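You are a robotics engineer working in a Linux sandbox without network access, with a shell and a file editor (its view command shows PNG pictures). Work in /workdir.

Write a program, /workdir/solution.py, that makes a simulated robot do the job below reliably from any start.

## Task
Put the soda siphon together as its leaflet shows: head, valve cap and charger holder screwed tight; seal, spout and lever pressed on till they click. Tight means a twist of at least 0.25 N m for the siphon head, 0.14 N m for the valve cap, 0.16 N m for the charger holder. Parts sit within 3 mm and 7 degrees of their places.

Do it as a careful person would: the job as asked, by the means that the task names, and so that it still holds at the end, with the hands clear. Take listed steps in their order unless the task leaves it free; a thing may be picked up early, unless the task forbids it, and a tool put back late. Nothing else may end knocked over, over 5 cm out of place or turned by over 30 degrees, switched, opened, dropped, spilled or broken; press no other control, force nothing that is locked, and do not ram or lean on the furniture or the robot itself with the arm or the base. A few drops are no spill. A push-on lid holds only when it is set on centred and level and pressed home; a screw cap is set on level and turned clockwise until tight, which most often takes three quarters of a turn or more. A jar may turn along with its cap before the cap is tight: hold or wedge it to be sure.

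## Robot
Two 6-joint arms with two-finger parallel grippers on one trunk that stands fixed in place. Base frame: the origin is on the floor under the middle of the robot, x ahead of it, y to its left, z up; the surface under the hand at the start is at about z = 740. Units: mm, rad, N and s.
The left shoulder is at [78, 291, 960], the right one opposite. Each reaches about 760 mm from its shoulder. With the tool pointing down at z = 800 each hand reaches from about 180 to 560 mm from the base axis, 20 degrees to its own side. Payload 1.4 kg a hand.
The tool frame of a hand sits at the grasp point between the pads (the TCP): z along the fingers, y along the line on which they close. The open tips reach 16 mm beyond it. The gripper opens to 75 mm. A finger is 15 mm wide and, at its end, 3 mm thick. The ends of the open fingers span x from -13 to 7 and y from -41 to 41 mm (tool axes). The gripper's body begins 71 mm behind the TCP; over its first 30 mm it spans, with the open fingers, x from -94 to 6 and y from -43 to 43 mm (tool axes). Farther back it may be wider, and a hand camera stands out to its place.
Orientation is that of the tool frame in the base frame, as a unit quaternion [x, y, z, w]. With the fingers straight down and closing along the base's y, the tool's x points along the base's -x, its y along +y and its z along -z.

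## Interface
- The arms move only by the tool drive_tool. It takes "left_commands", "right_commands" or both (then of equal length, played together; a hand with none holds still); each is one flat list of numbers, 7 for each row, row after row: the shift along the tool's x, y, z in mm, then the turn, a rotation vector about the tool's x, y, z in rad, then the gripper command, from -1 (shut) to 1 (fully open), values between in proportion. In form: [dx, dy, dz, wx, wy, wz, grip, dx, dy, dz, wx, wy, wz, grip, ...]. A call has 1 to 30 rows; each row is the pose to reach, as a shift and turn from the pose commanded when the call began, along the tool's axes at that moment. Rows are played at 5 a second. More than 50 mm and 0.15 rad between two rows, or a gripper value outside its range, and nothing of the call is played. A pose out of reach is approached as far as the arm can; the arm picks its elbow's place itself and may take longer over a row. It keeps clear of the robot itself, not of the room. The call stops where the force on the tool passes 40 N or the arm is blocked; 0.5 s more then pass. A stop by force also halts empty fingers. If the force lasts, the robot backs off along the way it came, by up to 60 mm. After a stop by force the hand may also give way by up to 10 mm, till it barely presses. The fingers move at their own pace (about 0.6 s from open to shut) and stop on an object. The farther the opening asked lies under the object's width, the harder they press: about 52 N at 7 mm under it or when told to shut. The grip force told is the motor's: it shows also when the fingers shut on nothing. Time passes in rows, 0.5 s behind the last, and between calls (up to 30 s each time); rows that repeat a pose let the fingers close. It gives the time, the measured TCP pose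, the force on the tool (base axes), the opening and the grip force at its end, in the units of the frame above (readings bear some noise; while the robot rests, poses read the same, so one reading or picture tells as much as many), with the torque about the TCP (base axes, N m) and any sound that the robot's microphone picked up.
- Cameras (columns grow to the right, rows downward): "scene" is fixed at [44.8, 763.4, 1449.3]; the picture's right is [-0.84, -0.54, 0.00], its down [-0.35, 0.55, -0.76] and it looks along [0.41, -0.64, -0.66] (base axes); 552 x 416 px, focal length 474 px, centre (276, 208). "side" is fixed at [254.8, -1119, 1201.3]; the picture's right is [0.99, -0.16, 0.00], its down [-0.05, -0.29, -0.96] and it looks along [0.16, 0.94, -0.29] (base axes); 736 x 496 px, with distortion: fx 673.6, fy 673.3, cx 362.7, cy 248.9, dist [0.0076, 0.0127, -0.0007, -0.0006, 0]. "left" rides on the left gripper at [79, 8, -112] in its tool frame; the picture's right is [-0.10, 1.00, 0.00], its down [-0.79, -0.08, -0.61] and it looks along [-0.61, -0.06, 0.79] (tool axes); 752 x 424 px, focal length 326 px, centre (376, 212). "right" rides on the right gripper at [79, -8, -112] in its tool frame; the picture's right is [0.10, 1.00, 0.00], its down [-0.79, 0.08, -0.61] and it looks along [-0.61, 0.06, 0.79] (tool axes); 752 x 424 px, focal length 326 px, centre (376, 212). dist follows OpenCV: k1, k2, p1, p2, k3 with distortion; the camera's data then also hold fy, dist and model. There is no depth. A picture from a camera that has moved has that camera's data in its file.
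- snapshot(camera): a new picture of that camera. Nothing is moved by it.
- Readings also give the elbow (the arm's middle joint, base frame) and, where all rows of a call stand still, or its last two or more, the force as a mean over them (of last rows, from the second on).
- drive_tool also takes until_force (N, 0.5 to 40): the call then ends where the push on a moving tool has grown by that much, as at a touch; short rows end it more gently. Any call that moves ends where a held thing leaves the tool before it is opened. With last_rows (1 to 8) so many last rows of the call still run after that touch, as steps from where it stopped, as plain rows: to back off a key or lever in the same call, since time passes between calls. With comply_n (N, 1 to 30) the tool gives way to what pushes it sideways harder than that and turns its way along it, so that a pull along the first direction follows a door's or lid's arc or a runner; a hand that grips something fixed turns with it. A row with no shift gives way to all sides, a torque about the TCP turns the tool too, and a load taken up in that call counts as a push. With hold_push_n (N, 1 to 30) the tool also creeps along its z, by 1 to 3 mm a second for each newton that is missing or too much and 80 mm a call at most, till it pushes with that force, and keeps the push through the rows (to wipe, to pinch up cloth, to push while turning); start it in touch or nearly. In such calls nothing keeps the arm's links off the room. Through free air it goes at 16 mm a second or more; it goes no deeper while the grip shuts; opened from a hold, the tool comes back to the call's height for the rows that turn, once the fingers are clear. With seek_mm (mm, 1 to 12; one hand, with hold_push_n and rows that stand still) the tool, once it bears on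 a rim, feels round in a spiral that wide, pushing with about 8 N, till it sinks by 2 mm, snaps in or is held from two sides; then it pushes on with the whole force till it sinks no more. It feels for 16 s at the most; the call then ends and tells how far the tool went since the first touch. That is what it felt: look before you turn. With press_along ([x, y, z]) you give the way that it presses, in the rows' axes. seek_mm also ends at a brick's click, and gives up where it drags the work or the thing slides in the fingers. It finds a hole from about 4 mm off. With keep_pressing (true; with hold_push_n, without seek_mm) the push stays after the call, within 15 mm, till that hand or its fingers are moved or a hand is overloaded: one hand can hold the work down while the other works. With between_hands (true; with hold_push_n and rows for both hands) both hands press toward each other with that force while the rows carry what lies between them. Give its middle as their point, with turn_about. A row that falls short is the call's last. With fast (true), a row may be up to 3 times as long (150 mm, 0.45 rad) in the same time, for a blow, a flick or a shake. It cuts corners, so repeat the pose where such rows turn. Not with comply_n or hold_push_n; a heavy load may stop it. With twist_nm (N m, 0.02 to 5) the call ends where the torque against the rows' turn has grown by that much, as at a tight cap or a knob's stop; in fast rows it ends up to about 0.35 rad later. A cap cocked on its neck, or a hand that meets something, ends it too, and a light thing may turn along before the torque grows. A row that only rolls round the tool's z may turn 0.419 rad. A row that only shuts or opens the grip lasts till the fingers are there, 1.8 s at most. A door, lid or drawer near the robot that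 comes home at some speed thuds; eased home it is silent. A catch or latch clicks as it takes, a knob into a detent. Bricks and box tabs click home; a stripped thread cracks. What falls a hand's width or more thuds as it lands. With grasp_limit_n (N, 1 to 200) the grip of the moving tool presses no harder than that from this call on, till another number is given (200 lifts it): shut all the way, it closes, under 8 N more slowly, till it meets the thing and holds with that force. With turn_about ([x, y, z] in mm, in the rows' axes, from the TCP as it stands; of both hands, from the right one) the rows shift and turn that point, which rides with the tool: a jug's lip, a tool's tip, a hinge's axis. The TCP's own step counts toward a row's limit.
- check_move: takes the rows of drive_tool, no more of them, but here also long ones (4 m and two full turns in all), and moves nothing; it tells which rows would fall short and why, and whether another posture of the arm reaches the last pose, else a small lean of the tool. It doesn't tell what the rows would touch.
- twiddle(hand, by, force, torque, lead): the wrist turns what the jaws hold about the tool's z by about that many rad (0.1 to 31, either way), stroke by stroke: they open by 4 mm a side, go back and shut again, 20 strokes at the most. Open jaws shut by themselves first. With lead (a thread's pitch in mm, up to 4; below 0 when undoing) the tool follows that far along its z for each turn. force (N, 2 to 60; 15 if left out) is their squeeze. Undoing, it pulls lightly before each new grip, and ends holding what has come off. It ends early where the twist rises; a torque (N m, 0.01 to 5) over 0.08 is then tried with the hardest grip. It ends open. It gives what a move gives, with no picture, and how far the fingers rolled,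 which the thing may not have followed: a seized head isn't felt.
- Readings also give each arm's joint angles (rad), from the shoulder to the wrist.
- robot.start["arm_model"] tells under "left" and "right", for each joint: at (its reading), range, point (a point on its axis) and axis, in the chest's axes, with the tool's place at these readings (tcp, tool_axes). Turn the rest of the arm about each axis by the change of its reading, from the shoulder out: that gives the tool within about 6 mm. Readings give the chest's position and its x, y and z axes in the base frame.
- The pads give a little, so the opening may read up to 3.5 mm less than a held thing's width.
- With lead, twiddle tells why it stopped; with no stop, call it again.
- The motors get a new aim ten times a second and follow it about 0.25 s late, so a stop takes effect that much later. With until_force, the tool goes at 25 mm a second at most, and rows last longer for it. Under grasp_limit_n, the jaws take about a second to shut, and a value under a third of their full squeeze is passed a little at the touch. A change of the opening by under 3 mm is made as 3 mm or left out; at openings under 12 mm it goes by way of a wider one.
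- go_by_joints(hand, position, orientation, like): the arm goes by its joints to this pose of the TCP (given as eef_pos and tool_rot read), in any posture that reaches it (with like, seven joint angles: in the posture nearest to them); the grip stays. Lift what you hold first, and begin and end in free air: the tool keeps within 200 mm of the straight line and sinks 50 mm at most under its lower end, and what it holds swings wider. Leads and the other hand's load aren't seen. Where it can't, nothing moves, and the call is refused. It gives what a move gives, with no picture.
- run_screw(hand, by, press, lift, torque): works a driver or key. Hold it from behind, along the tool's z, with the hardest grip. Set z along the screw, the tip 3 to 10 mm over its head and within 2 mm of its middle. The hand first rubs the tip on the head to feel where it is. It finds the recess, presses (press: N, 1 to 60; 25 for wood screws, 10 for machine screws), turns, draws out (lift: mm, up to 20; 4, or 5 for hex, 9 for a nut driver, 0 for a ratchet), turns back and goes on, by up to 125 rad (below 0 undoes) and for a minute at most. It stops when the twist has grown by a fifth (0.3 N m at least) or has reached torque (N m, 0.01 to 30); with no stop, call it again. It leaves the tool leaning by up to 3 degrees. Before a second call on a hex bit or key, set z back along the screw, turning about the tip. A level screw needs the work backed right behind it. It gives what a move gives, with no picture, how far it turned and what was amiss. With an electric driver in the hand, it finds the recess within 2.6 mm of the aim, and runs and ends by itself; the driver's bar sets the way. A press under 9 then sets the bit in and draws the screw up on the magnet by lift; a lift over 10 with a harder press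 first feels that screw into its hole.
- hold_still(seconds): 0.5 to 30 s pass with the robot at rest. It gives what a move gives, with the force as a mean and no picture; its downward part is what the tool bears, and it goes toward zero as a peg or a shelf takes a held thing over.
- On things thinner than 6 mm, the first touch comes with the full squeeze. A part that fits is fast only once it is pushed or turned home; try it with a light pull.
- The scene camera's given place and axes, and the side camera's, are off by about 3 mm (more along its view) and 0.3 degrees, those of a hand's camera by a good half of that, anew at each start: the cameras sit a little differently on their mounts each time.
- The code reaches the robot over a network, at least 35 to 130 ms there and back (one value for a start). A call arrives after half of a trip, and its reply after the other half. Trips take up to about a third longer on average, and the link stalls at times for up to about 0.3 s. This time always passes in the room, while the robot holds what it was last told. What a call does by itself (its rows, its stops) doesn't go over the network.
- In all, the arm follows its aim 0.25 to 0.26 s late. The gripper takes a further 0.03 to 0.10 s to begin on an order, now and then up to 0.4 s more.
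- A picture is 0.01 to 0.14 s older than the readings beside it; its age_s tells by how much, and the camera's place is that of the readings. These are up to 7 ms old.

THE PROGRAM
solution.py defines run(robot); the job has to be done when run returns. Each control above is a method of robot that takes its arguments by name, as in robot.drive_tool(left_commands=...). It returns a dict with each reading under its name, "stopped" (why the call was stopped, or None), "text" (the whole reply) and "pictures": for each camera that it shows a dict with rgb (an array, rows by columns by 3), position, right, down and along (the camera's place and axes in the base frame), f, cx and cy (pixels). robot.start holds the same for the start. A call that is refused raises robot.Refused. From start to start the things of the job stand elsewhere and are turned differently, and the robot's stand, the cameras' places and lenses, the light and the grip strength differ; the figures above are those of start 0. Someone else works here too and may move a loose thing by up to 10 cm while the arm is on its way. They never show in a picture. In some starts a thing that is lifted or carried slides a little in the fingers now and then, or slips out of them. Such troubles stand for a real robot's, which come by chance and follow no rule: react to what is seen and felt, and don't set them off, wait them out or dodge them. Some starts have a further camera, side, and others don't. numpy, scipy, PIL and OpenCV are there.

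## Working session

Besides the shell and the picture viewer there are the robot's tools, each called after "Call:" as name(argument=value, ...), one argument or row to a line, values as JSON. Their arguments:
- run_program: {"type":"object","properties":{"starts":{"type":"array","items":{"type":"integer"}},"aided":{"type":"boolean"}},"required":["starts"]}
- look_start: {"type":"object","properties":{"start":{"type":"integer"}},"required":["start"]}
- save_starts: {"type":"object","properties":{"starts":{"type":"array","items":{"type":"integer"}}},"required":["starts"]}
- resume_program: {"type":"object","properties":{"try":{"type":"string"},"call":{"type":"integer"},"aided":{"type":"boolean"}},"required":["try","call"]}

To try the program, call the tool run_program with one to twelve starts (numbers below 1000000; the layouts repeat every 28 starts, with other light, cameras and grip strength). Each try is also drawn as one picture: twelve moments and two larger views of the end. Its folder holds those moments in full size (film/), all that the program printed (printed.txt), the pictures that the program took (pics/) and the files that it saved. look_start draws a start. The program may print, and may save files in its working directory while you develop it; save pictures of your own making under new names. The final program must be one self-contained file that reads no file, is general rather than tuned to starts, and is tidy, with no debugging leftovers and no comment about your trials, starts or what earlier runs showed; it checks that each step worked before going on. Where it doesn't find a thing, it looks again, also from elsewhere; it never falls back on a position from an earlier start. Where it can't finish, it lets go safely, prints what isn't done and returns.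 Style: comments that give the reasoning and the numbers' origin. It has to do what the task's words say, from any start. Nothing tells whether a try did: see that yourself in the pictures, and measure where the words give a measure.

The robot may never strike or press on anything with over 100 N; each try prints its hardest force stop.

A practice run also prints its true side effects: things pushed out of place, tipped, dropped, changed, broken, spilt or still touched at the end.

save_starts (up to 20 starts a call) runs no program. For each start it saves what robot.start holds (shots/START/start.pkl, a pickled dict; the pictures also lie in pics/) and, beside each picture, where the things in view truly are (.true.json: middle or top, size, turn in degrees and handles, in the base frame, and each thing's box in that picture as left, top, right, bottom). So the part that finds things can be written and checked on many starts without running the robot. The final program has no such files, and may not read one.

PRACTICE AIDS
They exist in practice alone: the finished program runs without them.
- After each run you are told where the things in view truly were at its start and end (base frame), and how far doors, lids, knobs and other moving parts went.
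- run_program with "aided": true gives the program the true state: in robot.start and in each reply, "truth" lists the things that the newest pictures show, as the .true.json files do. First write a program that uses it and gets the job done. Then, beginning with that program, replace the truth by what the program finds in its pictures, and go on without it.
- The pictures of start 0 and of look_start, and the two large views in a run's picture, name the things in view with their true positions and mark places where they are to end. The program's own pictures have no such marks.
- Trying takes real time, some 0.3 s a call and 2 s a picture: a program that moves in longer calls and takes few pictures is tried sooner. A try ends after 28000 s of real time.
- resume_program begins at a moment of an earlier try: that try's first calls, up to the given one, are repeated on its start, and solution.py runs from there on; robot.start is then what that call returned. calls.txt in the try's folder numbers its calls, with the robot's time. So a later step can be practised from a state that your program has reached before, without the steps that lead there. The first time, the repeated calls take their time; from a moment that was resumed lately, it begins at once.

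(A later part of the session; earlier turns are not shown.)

```bash
cd /workdir; cat src/e_pictures.py; cat tools/fake.py; cat tools/zm.py tools/st.sh tools/lg.sh
```

```text
# ---------------------------------------------------------------------------
# Pictures: colours, and fitting a shape's edges to them
# ---------------------------------------------------------------------------

# Ranges of hue (degrees), saturation and brightness, with the table taken as white of brightness 1.
# They hold some 90 % of each colour's pixels in ten lightings. Metal and white have no colour to go by.
COLOURS = {
    BLUE: ((208, 232), (0.38, 1), (0.2, 9)), RED: ((-10, 12), (0.45, 1), (0.35, 9)),
    ORANGE: ((14, 34), (0.48, 1), (0.38, 9)), BRASS: ((30, 70), (0.35, 1), (0.15, 1.25)),
    YELLOW: ((38, 62), (0.38, 1), (0.45, 9)), WOOD: ((26, 46), (0.28, 0.7), (0.4, 9)),
    GREEN: ((120, 178), (0.22, 1), (0.12, 9)), BLACK: ((-60, 300), (0, 0.35), (0, 0.58)),
    SLATE: ((180, 240), (0.07, 0.4), (0.3, 1.15)),
}


def sample(image, uv):
    uv = uv.astype(np.float32)
    return cv2.remap(image, uv[..., 0], uv[..., 1], cv2.INTER_LINEAR, borderMode=cv2.BORDER_REPLICATE)


class Picture:
    def __init__(self, data, T):
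        self.rgb, self.T = data["rgb"], T
        self.focus, self.centre = data["f"], np.array([data["cx"], data["cy"]]) - 0.5
        self.size = np.array(self.rgb.shape[1::-1])
        self.smooth = cv2.GaussianBlur(self.rgb.astype(np.float32), (0, 0), 0.6)
        # Edge strength (saturating) times the cosine and sine of twice the edge's direction: summed along
        # an outline it is high for the right edges and averages out in clutter. Hue counts more than brightness.
        grey = self.smooth.mean(axis=2, keepdims=True)
        mixed = grey + 2 * (self.smooth - grey)
        du, dv = cv2.Sobel(mixed, cv2.CV_32F, 1, 0) / 8, cv2.Sobel(mixed, cv2.CV_32F, 0, 1) / 8
        uu, vv, uv = (du * du).mean(axis=2), (dv * dv).mean(axis=2), (du * dv).mean(axis=2)
        weak = (0.025 * (cv2.blur(grey, (7, 7)) + 30)) ** 2
        self.directions = cv2.GaussianBlur(np.dstack([uu - vv, 2 * uv]) / (uu + vv + weak)[..., None], (0, 0), 0.8)
        self.steep = uu + vv > weak
        self.colours, self.white, self.pale, self.bare = {}, None, None, None

    def balance(self, white):
        """Sorts the pixels by colour, given that of the table."""
        self.white = np.float32(white)
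        hsv = cv2.cvtColor(self.smooth / self.white, cv2.COLOR_RGB2HSV)
        hsv[..., 0] = (hsv[..., 0] + 60) % 360 - 60
        # In a shadow wider than any part, brightness counts against that of the shaded table.
        hsv[..., 2] /= np.clip(cv2.morphologyEx(hsv[..., 2], cv2.MORPH_CLOSE, np.ones((91, 91))), 0.15, 1)
        for colour, ranges in COLOURS.items():
            self.colours[colour] = cv2.inRange(hsv, *np.array(ranges, float).T.copy()) // 255
        self.pale = (hsv[..., 1] < 0.22) & (hsv[..., 2] > 0.4)
        self.bare = self.pale & ~self.steep

    @property
    def eye(self):
        return self.T[:3, 3]

    def project(self, points):
        seen = (points - self.eye) @ self.T[:3, :3]
        return self.centre + self.focus * seen[..., :2] / np.maximum(seen[..., 2:], 1)

    def rays(self, uv):
        return unit(np.c_[(uv - self.centre) / self.focus, np.ones(len(uv))]) @ self.T[:3, :3].T

    def inside(self, uv, margin=3):
        return ((uv > margin) & (uv < self.size - 1 - margin)).all(axis=-1)

    def on_plane(self, uv, height):
        """Where pixels meet a level plane; far away if they look above it."""
        rays = self.rays(uv)
        return self.eye + rays * (height - self.eye[2]) / np.minimum(rays[:, 2:], -1e-3)

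    def motion(self, T, points):
        """How the pixels of a body's points move with a twist in its frame: points x 2 x 6."""
        to_eye = inv(self.T) @ T
        seen = apply(to_eye, points)
        along = (np.eye(3)[:2] - (seen[:, :2] / seen[:, 2:])[..., None] * UP) @ to_eye[:3, :3]
        along *= self.focus / seen[:, 2:, None]
        return np.concatenate([along, np.cross(points[:, None], along)], axis=2)

    def find_edges(self, uv, normals, reach):
        """For each point the way along its normal to the likeliest edge within reach, and a weight."""
        steps = np.arange(-reach - 1, reach + 1.01, 0.5)
        line = uv[:, None] + steps[:, None] * normals[:, None]
        profile = sum(sample(self.smooth, line + k * normals[:, None, ::-1] * (-1, 1)) for k in (-1, 0, 1)) / 3
        change = profile[:, 2:] - profile[:, :-2]
        strength = np.sqrt(change.mean(axis=2) ** 2 + 4 * change.var(axis=2)) / (profile.mean(axis=(1, 2))[:, None] + 30)
        before, at, after, steps = strength[:, :-2], strength[:, 1:-1], strength[:, 2:], steps[2:-2]
        score = np.sqrt(at) * np.exp(-(steps / reach) ** 2) * ((at > before) & (at >= after))
        best = np.arange(len(uv)), score.argmax(axis=1)
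        way = steps[best[1]] + 0.25 * (before - after)[best] / np.minimum((before - 2 * at + after)[best], -1e-6)
        weight = np.clip((at[best] - 0.012) / 0.04, 0, 1) * (score[best] > 0)
        return np.where(weight > 0, way, 0), weight


class Outline:
    """The edges of a body that a picture should show, with the body's colour to either side of each."""

    def __init__(self, picture, shape, T, others):
        pixel = max(np.linalg.norm(apply(T, shape.middle) - picture.eye), 60) / picture.focus
        points, tangents = shape.edges(T, picture.eye, 2.5 * pixel)
        world = apply(T, points)
        uv = picture.project(world)
        ahead = picture.project(world + 0.1 * tangents @ T[:3, :3].T) - uv
        normals = unit(ahead[:, ::-1] * (-1, 1) + 1e-12)
        keep = picture.inside(uv) & (np.linalg.norm(ahead, axis=1) > 0.02 / pixel)
        points, uv, normals, far = points[keep], uv[keep], normals[keep], np.linalg.norm(world[keep] - picture.eye, axis=1)
        rays = picture.rays(np.vstack([uv, uv - 1.5 * normals, uv + 1.5 * normals, uv - 4 * normals, uv + 4 * normals]))
        depth, colour = (a.reshape(3, -1) for a in shape.cast(T, picture.eye, rays[:3 * len(uv)]))
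        behind, _ = cast(others, picture.eye, rays)
        behind = behind.reshape(5, -1)
        own = depth[0] > far - 0.3
        # Where two solids meet flush there is no edge, and the gripper's creases aren't modelled.
        with np.errstate(invalid="ignore"):
            flush = (colour[1] == colour[2]) & ((np.abs(depth[1] + depth[2] - 2 * far) < 0.4 * pixel) | (colour[1] == ROBOT))
        own &= ~flush & (colour[1:].max(axis=0) > 0)
        keep = own & (behind.min(axis=0) > far - 1.5)
        if (colour == WHITE).any():  # white on a burnt-out table has no edge to show
            keep &= sum(sample(picture.smooth, (uv + k * normals)[None])[0].max(axis=1) < 247 for k in (-2, 2)) > 0
        self.shown = keep.sum() / max(own.sum(), 1) * len(uv) / max(len(world), 1)
        self.points, self.uv, self.normals = points[keep], uv[keep], normals[keep]
        self.sides = (colour[1:] * (depth[1:] < behind[1:3])).T[keep]
        self.outward = (self.sides[:, 0] > 0) * 1.0 - (self.sides[:, 1] > 0)
        self.weight = np.where(self.sides[:, 0] == self.sides[:, 1], 0.5, 1.0)

    def __len__(self):
        return len(self.points)


def agreement(picture, outline, uv, reach):
    """Edge and colour agreement (each up to 1) of an outline at these pixels, for all shifts within reach."""
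    def summed(image, at, weights):
        at = np.round(at).astype(int)
        low, span = at.min(axis=0), 2 * reach + 1
        patch = cv2.warpAffine(image, np.c_[np.eye(2), reach - low], tuple((np.ptp(at, axis=0) + span).tolist()),
                               flags=cv2.INTER_NEAREST).astype(np.float32)
        u, v = (at - low).T
        windows = np.lib.stride_tricks.sliding_window_view(patch, (span, span), axis=(0, 1))[v, u]
        return np.tensordot(weights.astype(np.float32), windows, weights.ndim)

    (nu, nv), share = outline.normals.T, outline.weight / outline.weight.sum()
    edges = summed(picture.directions, uv, np.c_[nu * nu - nv * nv, 2 * nu * nv] * share[:, None])
    colours = np.zeros_like(edges)
    beside = uv[:, None] + outline.normals[:, None] * np.array([-1.5, 1.5])[:, None]
    for colour in set(outline.sides.ravel()) & set(picture.colours):
        within = outline.sides == colour
        without = ~within & within[:, ::-1]
        weights = (within - without * within.sum() / max(without.sum(), 1)) / np.count_nonzero(outline.sides)
        colours += summed(picture.colours[colour], (beside + without[..., None] * (beside - uv[:, None]))[within | without],
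                          weights[within | without])
    return edges, colours


class Fit:
    """The pose near T at which a shape best matches a picture, given the spread of its twist against the camera."""

    def __init__(self, picture, shape, T, spread, others):
        self.picture, self.shape, self.start, self.others = picture, shape, T, others
        values, vectors = np.linalg.eigh(spread)
        self.root = vectors * np.sqrt(np.maximum(values, 1e-12))
        self.T, self.off, self.edges, self.colour = T, np.zeros(6), 0.0, 0.0
        self.tinted = all(solid.colour in COLOURS for solid in shape.solids)
        self.outline = Outline(picture, shape, T, others)
        if len(self.outline) >= 8:
            self.search()
            self.refine()

    def at(self, off):
        """The pose for an offset told in sigmas."""
        return moved(self.start, self.root @ off)

    def search(self):
        """Tries all likely shifts in the picture, for a few of the likely turns and sizes."""
        motion = self.picture.motion(self.start, self.outline.points) @ self.root
        slide = motion.mean(axis=0)
        _, sizes, ways = np.linalg.svd(slide)
        reach = int(min(3 * sizes[0] + 1, 70))
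        _, bends, modes = np.linalg.svd((motion @ ways[2:].T).reshape(-1, 4) / math.sqrt(len(motion)), full_matrices=False)
        counts = np.minimum((bends[:2] * 1.2).astype(int), (6, 2))
        to_off = slide.T @ np.linalg.inv(slide @ slide.T + 0.1 * np.eye(2))
        offs = np.dstack(np.mgrid[-reach:reach + 1, -reach:reach + 1][::-1]) @ to_off.T
        best = -np.inf
        for steps in np.ndindex(*(2 * counts + 1)):
            bend = (steps - counts) / (counts + 0.5) * 2.7 @ modes[:2] @ ways[2:]
            uv = self.picture.project(apply(self.at(bend), self.outline.points))
            score = sum(agreement(self.picture, self.outline, uv, reach)) - 0.012 * ((offs + bend) ** 2).sum(axis=2)
            if score.max() > best:
                best, self.off = score.max(), bend + offs[np.unravel_index(score.argmax(), score.shape)]

    def refine(self):
        """Robust least squares on the edges nearby. Leaves the measurement as information and pull."""
        picture, nuisance = self.picture, np.zeros(4)
        for step, reach in enumerate((3.5, 3, 2.5, 2, 1.5, 1.5)):
            self.T = self.at(self.off)
            if step in (0, 3):
                self.outline = outline = Outline(picture, self.shape, self.T, self.others)
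                if len(outline) < 8:
                    return
            # Blur and light widen an outline by some 0.25 px and shift it by some 0.1 px, all its points alike.
            # The shape's size is known only to 0.6 mm, so it tells little about the distance.
            grown = ((outline.uv - outline.uv.mean(axis=0)) * outline.normals).sum(axis=1) / self.shape.radius
            extra = np.c_[0.25 * outline.outward, 0.1 * outline.normals, 0.6 * grown]
            uv = picture.project(apply(self.T, outline.points)) + outline.normals * (extra @ nuisance)[:, None]
            way, found = picture.find_edges(uv, outline.normals, reach)
            # Neighbouring points err alike, so an outline counts as 40 points of 0.3 px at the most.
            weight = outline.weight * found / (1 + (2.5 * way / reach) ** 2) ** 2 * min(1, 40 / len(uv)) / 0.3 ** 2
            J = np.c_[(picture.motion(self.T, outline.points) * outline.normals[..., None]).sum(axis=1), extra]
            A = J.T @ (J * weight[:, None])
            b = J.T @ (weight * way) + A @ np.r_[self.root @ self.off, nuisance]
            out = A[:6, 6:] @ np.linalg.inv(A[6:, 6:] + np.eye(4))
            self.information, self.pull = A[:6, :6] - out @ A[6:, :6], b[:6] - out @ b[6:]
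            self.off = np.linalg.solve(self.root.T @ self.information @ self.root + np.eye(6), self.root.T @ self.pull)
            nuisance = np.linalg.solve(A[6:, 6:] + np.eye(4), b[6:] - A[6:, :6] @ self.root @ self.off)
        self.T = self.at(self.off)
        self.edges = np.average(found * (np.abs(way) < 0.9), weights=outline.weight)
        self.colour = float(agreement(picture, outline, uv, 0)[1][0, 0])

    def apart(self):
        """The share of bare table just outside the outline."""
        outline = self.outline
        around = (outline.uv + 4 * outline.normals * outline.outward[:, None])[outline.outward != 0]
        around = around[np.isinf(self.shape.cast(self.T, self.picture.eye, self.picture.rays(around))[0])]
        u, v = np.clip(around, 0, self.picture.size - 1).astype(int).T
        return self.picture.bare[v, u].sum() / max(len(u), 1)
# a kinematic stand-in for planning tests: perfect arms, things where the truth says
exec(open('/workdir/tools/lib.py').read())
from truth import truth
def world(s,cls=None):
    class F(cls or Job):
        def is_table(self,spot,r): return True
    self=F.__new__(F); Sight.__init__(self); self.grip=dict.fromkeys(SIDE,OPEN); self.floor=TABLE; self.held=dict.fromkeys(SIDE); self.album=[]; self.setbacks=0; self.chance=np.random.default_rng(0); self.clicked=False; self.seated=set(); self.presumed=set(); self.set_on=set(); self.done=[]; self.wound=self.firm=0; self.strayed=set()
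    for h in SIDE: T=aimed(h,*PARKED); self.note(h,T,joints(h,T))
    t=truth(s); self.vacant=PLACES[...,0]>200
    for m in list(SH)+['block','leaflet']:
        tt=t.get(SH.get(m,{'block':'draining block'}.get(m,m)))
        if not tt: continue
        x,y=tt['centre'][:2]; a=tt['yaw']; tilt=RESTS[m][0]
        if m=='leaflet': self.add(m,None,shift(x,y,TABLE)@turn('z',a+90)@shift(x=-67),np.zeros((6,6))); continue
        if m=='spout': tilt,a=RESTS[m][1],a+177
        if m=='lever': tilt=RESTS[m][1]
        if m in('sleeve','charger') and tt['tilt']>45: tilt=RESTS[m][1]
        self.add(m,None,resting(m,tilt,x,y,a),np.zeros((6,6)))
    return self
def load(cp,cls=None):
    import glob
    run,tag=cp.split('/'); n,d=pickle.load(open(sorted(glob.glob(f'/workdir/runs/{run}*/cp_{tag}.pkl'))[0],'rb'))
    self=world(0,cls); self.__dict__.update(d); self.vacant=d.get('top',self.vacant); self.held={h:g and Hold(**g) for h,g in self.held.items()}; return self
def why(w,name):
    rooms,kinds=w.rooms(),families(name)
    here,seat=OnTable(w,rooms,name,w.pose(name),kinds),OnSeat(w,rooms,name,w.seat(name),kinds)
    print(name,len(kinds),'families')
    for r,h in enumerate(SIDE):
        for k,f in enumerate(kinds):
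            if np.isfinite(here.rough[r,k]+seat.rough[r,k]): print(h,k,f.hold.frame[:3,3],'lean',round(angle(f.poses[0][:3,2],-UP)),'c',round(f.cost,1),'low',seat.low[seat.starts[k]].round(1),'rough',here.rough[r,k].round(1),seat.rough[r,k].round(1),'best',round(here.best(h,k)[0],1),round(seat.best(h,k)[0],1))
def replies(run):
    import glob
    f=open(glob.glob(f'/workdir/runs/{run}*/calls.pkl')[0],'rb'); out={}
    try:
        while True: n,k,kw,r=pickle.load(f); out[n]=r
    except EOFError: return out
def picture(w,run,n):
    "the picture of call n, developed by the belief w"
    import glob
    d=glob.glob(f'/workdir/runs/{run}*')[0]; R=replies(run); w.take(R[max(k for k in R if k<n)]); hand=pickle.load(open(f'{d}/o{n:04d}.pkl','rb'))[0]
    return w.develop(hand,dict(rgb=np.array(Image.open(f'{d}/r{n:04d}.png').convert('RGB')),f=326.2,cx=376,cy=212))
def draw(w,pic,names=None,k=1):
    w.recall(pic); im=cv2.resize(pic.rgb,None,fx=k,fy=k,interpolation=cv2.INTER_CUBIC)
    for m in names or w.things():
        for u in Outline(pic,SHAPES[m],w.pose(m),w.bodies(m)).uv*k+(k-1)/2: cv2.circle(im,(int(u[0]*16),int(u[1]*16)),10,(255,0,255),-1,cv2.LINE_AA,4)
    return im[::-1,::-1]
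def verbose(w):
    m0=w.match
    def match(p,name,slack=0.):
        f,H=m0(p,name,slack); print('  match',p.hand,name,slack,'n',len(f.outline),'shown %.2f edges %.2f col %.2f off2 %.1f'%(f.outline.shown,f.edges,f.colour,f.off@f.off),f.good,gap(w.pose(name),f.T)*(1,1,1,57,57,57)); return f,H
    w.match=match
def staged(s,upto,spot=None):
    "layout s with the bottle moved and all parts before upto fitted"
    w=world(s); r=w.rooms(); k=families('bottle'); here=OnTable(w,r,'bottle',w.pose('bottle'),k)
    for spot in [spot] if spot else itertools.islice(w.free_spots('bottle'),4):
        if transfer(here,OnTable(w,r,'bottle',shift(*spot,TABLE),k)): w.local['bottle']=shift(*spot,TABLE); break
    for m in SEATS:
        if m==upto: break
        w.add(m,SEATS[m].parent,SEATS[m].T,np.zeros((6,6))); w.seated.add(m); w.done.append(m)
    return w
# zm.py part mm RUN:n .. : raw zoomed crops round a part (believed outline dotted), 5 a row
exec(open('/workdir/tools/lib.py').read())
import glob
part,size=sys.argv[1],float(sys.argv[2]); ims=[]; K=300; dots='-d' in sys.argv
for a in [a for a in sys.argv[3:] if ':' in a]:
  r,ns=a.split(':'); d=glob.glob(f'/workdir/runs/*{r}*')[-1] if '_' not in r else glob.glob(f'/workdir/runs/{r}*')[0]
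  for n in map(int,ns.split(',')):
    hand,T,P,G,seen=pickle.load(open(f'{d}/o{n:04d}.pkl','rb'))[:5]
    pic=Picture(dict(rgb=np.array(Image.open(f'{d}/r{n:04d}.png').convert('RGB')),f=326.2,cx=376,cy=212),T)
    m,_,z=part.partition('@'); W=apply(P[m],(0,0,float(z)) if z else SHAPES[m].middle); c=pic.project(W); k=K/size*apply(inv(T),W)[2]/326
    up=pic.project(W+UP)-c; ang=math.atan2(up[0],-up[1]); R=k*np.array([[math.cos(ang),math.sin(ang)],[-math.sin(ang),math.cos(ang)]]); M=np.c_[R,K/2-R@c]
    im=cv2.warpAffine(pic.rgb,M,(K,K),flags=cv2.INTER_CUBIC); im=(255*(im/255.)**.75).astype(np.uint8)
    if dots:
        others=[(SHAPES[o],P[o]) for o in P if o!=m]+[b for h in G for b in gripper(h,*G[h])]
        for q in Outline(pic,SHAPES[m],P[m],others).uv@R.T+M[:,2]: cv2.circle(im,(int(q[0]*16),int(q[1]*16)),14,(255,0,255),-1,cv2.LINE_AA,4)
    cv2.putText(im,f'{d[-4:]}:{n}{hand[0]} {seen.get(m)}',(3,14),0,.5,(255,255,0),1); ims.append(im)
ims+=[np.zeros_like(ims[0])]*(-len(ims)%5 if len(ims)>5 else 0)
Image.fromarray(np.vstack([np.hstack(ims[i:i+5]) for i in range(0,len(ims),5)])).save('/workdir/view/a.png')
#!/bin/bash
# st.sh RUN 'from pattern' 'to pattern' [lines] : steps, pecks and looks
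grep -E '^(>>|<<|!!|PECK)|look|heard|stopped' runs/$1*/log.txt | sed -E 's/ +/ /g; s/\[ /[/g; s/ sd \[.*//; s/ (blo|lea|hol|sea|cap|lev|pis|col|hea|ris|gas)\b//g; s/aim \[[^]]*\] //' | awk -v a="$2" -v b="$3" '$0~a{p=1} $0~b{p=0} p' | cut -c1-${5:-140} | head -${4:-40}
#!/bin/bash
# lg.sh RUN from to : compact log
awk -v a=$2 -v b=$3 '{if (match($0,/^  #[0-9]+/)) n=substr($0,4,RLENGTH-3)+0; if (n>=a && n<=b) print}' /workdir/runs/$1*/log.txt | sed -E 's/ +/ /g; s/\[ /[/g; s/ drive//; s/ sd \[.*//; s/(seen)( (block|leaflet))*/\1/' | cut -c1-${4:-170}
```

```bash
cd /workdir; export OPENBLAS_NUM_THREADS=1; ls runs/052_start3018*/cp_* | xargs -n1 basename | tr '\n' ' '; echo; tools/st.sh 052_start3018 '>> mount seal' '>> mount charger' 120 130
```

```text
cp_100_insert_collar.pkl cp_1183_mount_seal.pkl cp_1194_mount_seal.pkl cp_1213_insert_seal.pkl cp_1308_mount_seal.pkl cp_1335_insert_seal.pkl cp_1355_press_seal.pkl cp_138_mount_sleeve.pkl cp_1396_mount_seal.pkl cp_1438_mount_seal.pkl cp_1440_press_seal.pkl cp_1484_mount_seal.pkl cp_1507_mount_charger.pkl cp_1514_mount_charger.pkl cp_1534_insert_charger.pkl cp_1557_mount_holder.pkl cp_1578_insert_holder.pkl cp_160_insert_sleeve.pkl cp_1622_screw_holder.pkl cp_1831_mount_lever.pkl cp_1856_insert_lever.pkl cp_1889_mount_lever.pkl cp_1892_mount_lever.pkl cp_1938_mount_lever.pkl cp_193_mount_riser.pkl cp_1980_insert_lever.pkl cp_2003_press_lever.pkl cp_235_insert_riser.pkl cp_286_mount_gasket.pkl cp_308_insert_gasket.pkl cp_327_mount_head.pkl cp_35_move_bottle_.pkl cp_360_mount_head.pkl cp_380_insert_head.pkl cp_423_screw_head.pkl cp_54_mount_collar.pkl cp_565_mount_piston.pkl cp_586_insert_piston.pkl cp_613_mount_spring.pkl cp_635_insert_spring.pkl cp_662_mount_cap.pkl cp_682_insert_cap.pkl cp_714_screw_cap.pkl cp_84_mount_collar.pkl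 cp_855_mount_spout.pkl cp_898_insert_spout.pkl cp_921_press_spout.pkl cp_959_mount_seal.pkl cp_981_insert_seal.pkl 
>> mount seal
>> orient seal
>> pick seal
 #968 look l seen SEAL 
 #971 look l seen SEAL 
 #976 look l seen SEAL | seal rel [211.34 -70.32 -185.99 -0.61 0.01]
>> carry seal
>> watch left 23.662406663066463
>> insert seal
 #982 look l seen HEAD SEAL | seal rel [-2.05 1.87 23.24 1.14 -0.35]
 #983 look r seen HEAD SEAL | seal rel [-2.23 1.96 23.44 1.39 -0.82]
 #986 look l seen HEAD SEAL | seal rel [-0.22 1.18 14.32 -0.13 -0.42]
 #987 look r seen HEAD SEAL | seal rel [-0.33 1.26 14.56 -0.23 -0.53]
PECK seal False from [0.41 0.25 13.52 -0.4 -0.16] to [0.67 -0.11 8.9 -0.61 -0.01]
 #995 look l seen HEAD SEAL | seal rel [0.17 -0.05 14.87 -0.2 -0.05]
 #996 look r seen HEAD SEAL | seal rel [0.08 -0.04 15.01 -0.51 0.03]
PECK seal False from [0.54 -1.19 13.84 -0.29 -0.02] to [-0.46 -0.19 7.95 0.24 -0.34]
 #1007 look l seen HEAD SEAL | seal rel [0.67 -0.52 14.65 3.05 -0.36]
 #1008 look r seen HEAD SEAL | seal rel [0.51 -0.48 14.9 3.06 -0.15]
PECK seal False from [-2.33 0.37 13.33 0.62 0.04] to [-0.42 -0.03 9.62 0.52 0.07]
>> watch left 19.15087639123294 True
 #1024 look l seen HEAD SEAL | seal rel [-0.67 -0.51 16.73 0.01 0.02]
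 #1025 look r seen HEAD SEAL | seal rel [-0.54 -0.6 16.59 0. 0.16]
PECK seal True from [-0.66 0.85 12.57 0.19 -0.08] to [-0.03 -0.63 8.77 0.17 -0.23]
 #1031 look l seen HEAD SEAL | seal rel [0.46 -0.03 9.16 -1.24 0.51]
 #1032 look r seen HEAD SEAL | seal rel [0.52 -0.02 9.16 -1.66 0.5 ]
 #1035 look l seen HEAD SEAL | seal rel [0.85 -1.32 13.47 -0.99 -0.73]
 #1036 look r seen HEAD SEAL | seal rel [0.87 -1.31 13.44 -0.83 -0.85]
PECK seal False from [0.27 1.16 14.6 -0.21 -0.78] to [-0.5 -0.12 8.16 0.09 -1. ]
 #1046 look l seen HEAD SEAL | seal rel [1.54 -1.99 14.29 -0.53 -0.52]
 #1047 look r seen HEAD SEAL | seal rel [1.44 -1.99 14.38 -0.43 -0.48]
PECK seal True from [-1.33 0.7 13.72 -0.16 -0.37] to [0.05 0.13 8.14 -0.05 -0.39]
 #1055 look l seen HEAD SEAL | seal rel [0.54 -0. 8.62 -3.72 0.4 ]
 #1056 look r seen HEAD SEAL | seal rel [0.61 0.03 8.64 -4.15 0.43]
 #1059 look l seen HEAD SEAL | seal rel [0.47 0.22 14.72 0.12 -0.38]
 #1060 look r seen HEAD SEAL | seal rel [0.33 0.25 14.91 0.28 -0.24]
PECK seal False from [-1.02 0.69 13.54 0.5 -0.27] to [-0.16 0.41 8.03 0.38 -0.25]
>> watch left 19.688852678281705 True
 #1076 look l seen HEAD SEAL | seal rel [-1.41 1. 13.94 0.05 -0.41]
 #1077 look r seen HEAD SEAL | seal rel [-1.33 1.01 13.92 -0.28 -0.65]
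PECK seal False from [-1.42 -0.25 13.81 -0.17 -0.69] to [-0.34 -0.9 9.21 -0.5 -0.53]
 #1085 look l seen HEAD SEAL | seal rel [0.42 -0.94 13.78 0.13 -0.5 ]
 #1086 look r seen HEAD SEAL | seal rel [0.5 -0.93 13.8 -0.16 -0.69]
PECK seal False from [-0.05 -0.22 13.39 0.07 -0.12] to [0.47 0.65 8.35 0.31 -0.13]
 #1096 look l seen HEAD SEAL | seal rel [0.2 0.12 13.76 -1.71 0.23]
 #1097 look r seen HEAD SEAL | seal rel [0.09 0.21 14.06 -2.08 -0.08]
PECK seal True from [-0.25 1.09 15.14 -0.28 -0.38] to [-0.57 -0.01 9.1 0.15 -0.56]
 #1104 look l seen HEAD SEAL | seal rel [-0.95 -0.31 9.75 -0.31 -0.02]
 #1105 look r seen HEAD SEAL | seal rel [-0.83 -0.29 9.72 -0.51 -0.31]
 #1108 look l seen HEAD SEAL | seal rel [0.37 -1.36 13.52 -0.04 -0.48]
 #1109 look r seen HEAD SEAL | seal rel [0.5 -1.38 13.47 -0.29 -0.6 ]
PECK seal True from [-0.14 -0.25 14.41 0.09 -0.53] to [-0.24 -0.2 8.36 0.2 -0.55]
 #1116 look l seen HEAD SEAL | seal rel [0. -0.94 8.92 0.31 0.63]
 #1117 look r seen HEAD SEAL | seal rel [-0.23 -0.79 9.4 0.09 0.5 ]
>> watch left 19.23948344425787 True
 #1125 look l seen HEAD SEAL | seal rel [-1.68 1.13 14.53 0.61 0.07]
 #1126 look r seen HEAD SEAL | seal rel [-1.56 1.01 14.29 0.66 0.16]
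PECK seal False from [-0.21 0.38 13.21 0.05 -0.09] to [-0.52 -0.11 8.9 -0.18 0.06]
 #1133 look l seen HEAD SEAL | seal rel [0.07 -0.16 14.29 -0.08 -0.44]
 #1134 look r seen HEAD SEAL | seal rel [-0.01 -0.11 14.4 0.08 -0.39]
PECK seal True from [-0.8 -0.69 14. 0.18 -0.42] to [-0.51 0.02 9.14 0.3 -0.43]
 #1141 look l seen HEAD SEAL | seal rel [-0.64 -0.86 9.47 0.65 -0.24]
 #1142 look r seen HEAD | seal rel [-0.74 -0.79 9.62 0.67 -0.26]
 #1145 look l seen HEAD SEAL | seal rel [0.83 -0.47 12.98 0.58 -0.54]
 #1146 look r seen HEAD SEAL | seal rel [0.89 -0.55 12.88 0.53 -0.57]
PECK seal True from [-0.85 1.33 14.7 0.01 -0.23] to [-0.04 0.22 9.11 0. -0.24]
 #1152 look l seen HEAD SEAL | seal rel [-0.38 0.39 9.43 1.15 0.55]
 #1153 look r seen HEAD | seal rel [-0.3 0.34 9.3 1.12 0.56]
 #1156 look l seen HEAD SEAL | seal rel [-0.3 -0.56 14.03 -0.51 -0.33]
 #1157 look r seen HEAD SEAL | seal rel [-0.28 -0.58 13.99 -0.54 -0.37]
PECK seal True from [-0.67 0.49 13.86 -0.2 -0.41] to [-0.41 0.27 9.13 0.12 -0.58]
 #1163 look l seen HEAD SEAL | seal rel [-0.6 0.29 9.55 -0.3 -0.02]
 #1164 look r seen HEAD | seal rel [-0.56 0.26 9.49 -0.32 -0.02]
>> watch left 19.59434666549305 True
 #1172 look l seen HEAD SEAL | seal rel [-1.9 0.25 14.83 0.39 -1.03]
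 #1173 look r seen HEAD SEAL | seal rel [-1.48 0.13 14.26 0.17 -0.98]
PECK seal False from [0.7 0.28 12.24 0.12 -0.61] to [-0.3 -0.94 8.75 0.23 -0.64]
!! insert the seal doesn't go in
!! mount the seal doesn't go in
>> back_off
>> recover
>> mount seal
>> carry seal
>> set_down seal
 #1186 look l seen SEAL | seal rel [51.28 -202.77 -182.3 -0.33 0.2 ]
 #1191 look l seen SEAL 
!! carry the seal can't be fitted as it was held
!! mount the seal can't be fitted as it was held
>> back_off
>> recover
>> mount seal
>> orient seal
>> pick seal
 #1200 look l seen SEAL 
 #1203 look l seen SEAL 
 #1208 look l seen SEAL | seal rel [52.22 -206.17 -188.14 0.04 0.55]
>> carry seal
>> watch left 23.42328696936545
>> insert seal
 #1214 look l seen HEAD SEAL | seal rel [-4.21 0.58 23.12 0.25 -0.65]
 #1215 look r seen HEAD SEAL | seal rel [-4.2 0.58 23.04 0.97 -0.97]
 #1218 look l seen HEAD SEAL | seal rel [-1.14 -0.17 14.33 0.59 -0.31]
 #1219 look r seen HEAD SEAL | seal rel [-1.14 -0.14 14.45 0.51 -0.14]
PECK seal False from [0.02 -0.33 13.31 0.19 -0.03] to [0.72 -0.26 9.39 -0.02 0.05]
 #1228 look l seen HEAD SEAL | seal rel [-0.28 -0.31 12.75 0.37 -0.36]
 #1229 look r seen HEAD SEAL | seal rel [0.03 -0.46 12.41 0.13 -0.43]
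PECK seal False from [-0.78 0.23 13.32 0.14 -0.42] to [0.51 -0.34 8.66 0.22 -0.56]
 #1239 look l seen HEAD SEAL | seal rel [-0.21 -0.66 13.87 0.28 0.28]
 #1240 look r seen HEAD SEAL | seal rel [-0.43 -0.47 14.31 0.17 0.46]
PECK seal False from [-0.98 -0.53 14.43 0.06 0.12] to [0.21 -0.13 8.46 0.07 0.14]
>> watch left 19.72427754096941 True
 #1252 look l seen HEAD SEAL | seal rel [-1.47 1.38 13.74 -0.09 0.73]
 #1253 look r seen HEAD SEAL | seal rel [-1.55 1.36 13.81 -0.03 1. ]
PECK seal False from [-0.37 -0.78 13.47 -0.28 -0.17] to [0.84 0.11 8.6 -0.28 -0.15]
 #1263 look l seen HEAD SEAL | seal rel [-0.61 -0.03 12.95 -0.03 0.61]
 #1264 look r seen HEAD SEAL | seal rel [-0.81 0.03 13.28 -0.25 1.04]
PECK seal False from [0.35 -1.89 14.86 -0.01 0.23] to [-0.2 0.13 8.85 0.29 0.04]
 #1273 look l seen HEAD SEAL | seal rel [0.1 -0.18 13.93 0.76 -0.16]
 #1274 look r seen HEAD SEAL | seal rel [0.05 -0.16 14.07 0.6 -0.04]
PECK seal True from [-1.83 0.6 13.68 0.13 -0.4 ] to [0.24 0.03 6.09 0.46 -0.84]
```

```bash
cd /workdir; export OPENBLAS_NUM_THREADS=1; cat src/z_debug.py; cat tools/full.py; python tools/zm.py seal 60 -d 052_start3018:1283,1284,1287,1288,1297,1301,1350,1351,1354,1355
```

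```text
# ======================= development harness (not part of the final program) =======================
import pickle, time, base64, zlib, traceback
from PIL import Image
np.set_printoptions(precision=2, suppress=True, linewidth=220)
TRUE = {'bottle':'siphon bottle','collar':'neck collar','sleeve':'level sleeve','riser':'riser tube','gasket':'neck gasket','head':'siphon head','piston':'valve piston','spring':'valve spring','cap':'valve cap','spout':'siphon spout','seal':'inlet seal','charger':'gas charger','holder':'charger holder','lever':'siphon lever'}
LOG = open('log.txt', 'w', buffering=1) if 'OFFLINE' not in globals() else None
CALLS = LOG and open('calls.pkl', 'wb')
def log(*a):
    if LOG: print(*a, file=LOG)

class Spy:
    def __init__(s, robot, n=0): s.r, s.n, s.start, s.Refused, s.truth = robot, n, robot.start, robot.Refused, {}
    def __getattr__(s, k):
        f = getattr(s.r, k)
        def call(**kw):
            s.n += 1; r = f(**kw)
            if r.get('time_s', 0) > 4600: raise SystemError('time cap')
            for t in r.get('truth') or []: s.truth[t['name']] = t
            if k != 'snapshot' and 'time_s' in r:
                h = kw.get('hand') or ('left' if 'left_commands' in kw else 'right'); c = kw.get(h + '_commands', [])
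                pickle.dump((s.n, k, kw, {a: b for a, b in r.items() if a not in ('pictures', 'truth')}), CALLS); CALLS.flush()
                extra = [l for l in r['text'].split('\n') if l and not l.startswith(('left_', 'right_', 'time_s', 'chest', 'left joints allow', 'right joints allow'))]
                log(f"  #{s.n} {r['time_s']:.1f} {k[:5]} {h[0]} n{len(c)//7}", np.array(c[-7:]), {a: b for a, b in kw.items() if 'commands' not in a} or '', '->', r[h + '_eef_pos'], 'F', r[h + '_ft_force'], 'M', r[h + '_ft_torque'], 'w', r[h + '_gripper_width'], r[h + '_gripper_force'], extra or '')
            return r
        return call

_see = Sight.see
def see(self, picture, names, others=True):
    before = {n: (self.pose(n), self.spread(n, self.recall(picture))) for n in self.things()}; T0 = picture.T
    seen = _see(self, picture, names, others)
    if LOG and others:
        n = getattr(picture, 'n', self.robot.n); self.recall(picture); im = cv2.resize(picture.rgb, None, fx=2, fy=2, interpolation=cv2.INTER_CUBIC)
        for name in self.things():
            o = Outline(picture, SHAPES[name], self.pose(name), self.bodies(name))
            for u in o.uv * 2 + 0.5: cv2.circle(im, (int(u[0] * 16), int(u[1] * 16)), 8, {True: (0, 255, 0), False: (255, 0, 255), None: (0, 200, 255)}[seen.get(name)], -1, cv2.LINE_AA, 4)
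        Image.fromarray(picture.rgb).save(f'r{n:04d}.png'); Image.fromarray(im[::-1, ::-1]).save(f'o{n:04d}.jpg', quality=85)
        held = [m for m in self.things() if self.parent[m] in SIDE]
        log(f'  #{n} look {picture.hand[0]}', 'seen', ' '.join(m.upper() if m in names else m[:3] for m in seen if seen[m]), '| MISSED' * (not all(seen.values())), *[m.upper() if m in names else m[:3] for m in seen if not seen[m]],
            *[f'| {m} rel {offs(self, m)} sd {np.sqrt(np.diag(self.spread(m, SEATS[m].parent))) * (1, 1, 1, 57, 57, 57)}' for m in held if m in SEATS])
        pickle.dump((picture.hand, picture.T, {m: self.pose(m) for m in self.things()}, {h: (self.pose(h), self.opening[h]) for h in SIDE}, seen, T0, before, np.median(self.whites[picture.hand], axis=0)), open(f'o{n:04d}.pkl', 'wb'))
    return seen
Sight.see = see
_snap = Arms.snap
def snap(self, hand):
    p = _snap(self, hand); p.n = self.robot.n; return p
Arms.snap = snap

def offs(self, m):
    D = inv(pose(self.seat(m)[:3, 3])) @ self.pose(m)
    return np.r_[D[:3, 3], np.degrees(D[:2, 2])]

def tr(self, *names):
    return {n: (t['centre'], t['foot_top_z'], t['tilt'], t['yaw']) for n in names if (t := self.robot.truth.get(TRUE[n]))}

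def checkpoint(self, tag):
    d = {k: v for k, v in self.__dict__.items() if k not in ('robot', 'last', 'album', 'latest', 'chance')}
    d['held'] = {h: g and g.__dict__ for h, g in self.held.items()}
    pickle.dump((self.robot.n, d), open(f'cp_{tag}.pkl', 'wb')); log('CHECKPOINT', tag, self.robot.n)

def start(robot, cls):
    if 'RESUME' in globals():
        n, d = pickle.loads(zlib.decompress(base64.b64decode(RESUME[min(RESUME, key=lambda t: abs(t - robot.start['time_s']))]))); self = cls(Spy(robot, n)); self.__dict__.update(d); self.take(robot.start)
        self.held = {h: g and Hold(**g) for h, g in self.held.items()}
        return self
    return cls(Spy(robot))

def brief(f):
    def run(robot):
        try: f(robot)
        except Exception as e:
            log(traceback.format_exc()); print('EXC', repr(e), [f'{x.name}:{x.lineno}' for x in traceback.extract_tb(e.__traceback__)][-4:])
    return run

_lower = Fitter.lower
def lower(self, name, goal, aside):
    o = offs(self, name); ok = _lower(self, name, goal, aside); log('PECK', name, ok, 'aim', np.array(aside)[:2], 'from', o, 'to', offs(self, name)); return ok
Fitter.lower = lower

def traced(cls, name, tag=False):
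    f = getattr(cls, name)
    def g(self, *a, **k):
        if tag and LOG: checkpoint(self, f'{self.robot.n}_{name}_{a[0] if a else ""}')
        log('>>', name, *[x for x in a if isinstance(x, (str, int, float, np.integer))]); t = time.time()
        try: r = f(self, *a, **k)
        except Trouble as e: log('!!', name, e); raise
        if name in ('tighten', 'push', 'sits'): log('<<', name, r, self.clicked)
        if name in ('release', 'screw', 'press'): log('<<', name, a[0], offs(self, a[0]).round(1), 'yaw', round(heading((inv(self.seat(a[0])) @ self.pose(a[0]))[:3, 0]), 1), tr(self, a[0], 'head'))
        return r
    setattr(cls, name, g)
for _n in 'draw_in watch survey inspect seek pick set_down carry sits turn_siphon tighten straighten push orient back_off recover release'.split(): traced(Job, _n)
for _n in 'mount insert screw press move_bottle'.split(): traced(Job, _n, True)
_run = run
@brief
def run(robot):
    global Job
    J = Job; job = start(robot, J); Job = lambda robot: job
    try: _run(robot)
    finally: Job = J; print('time', job.last['time_s'], 'calls', job.robot.n)
```

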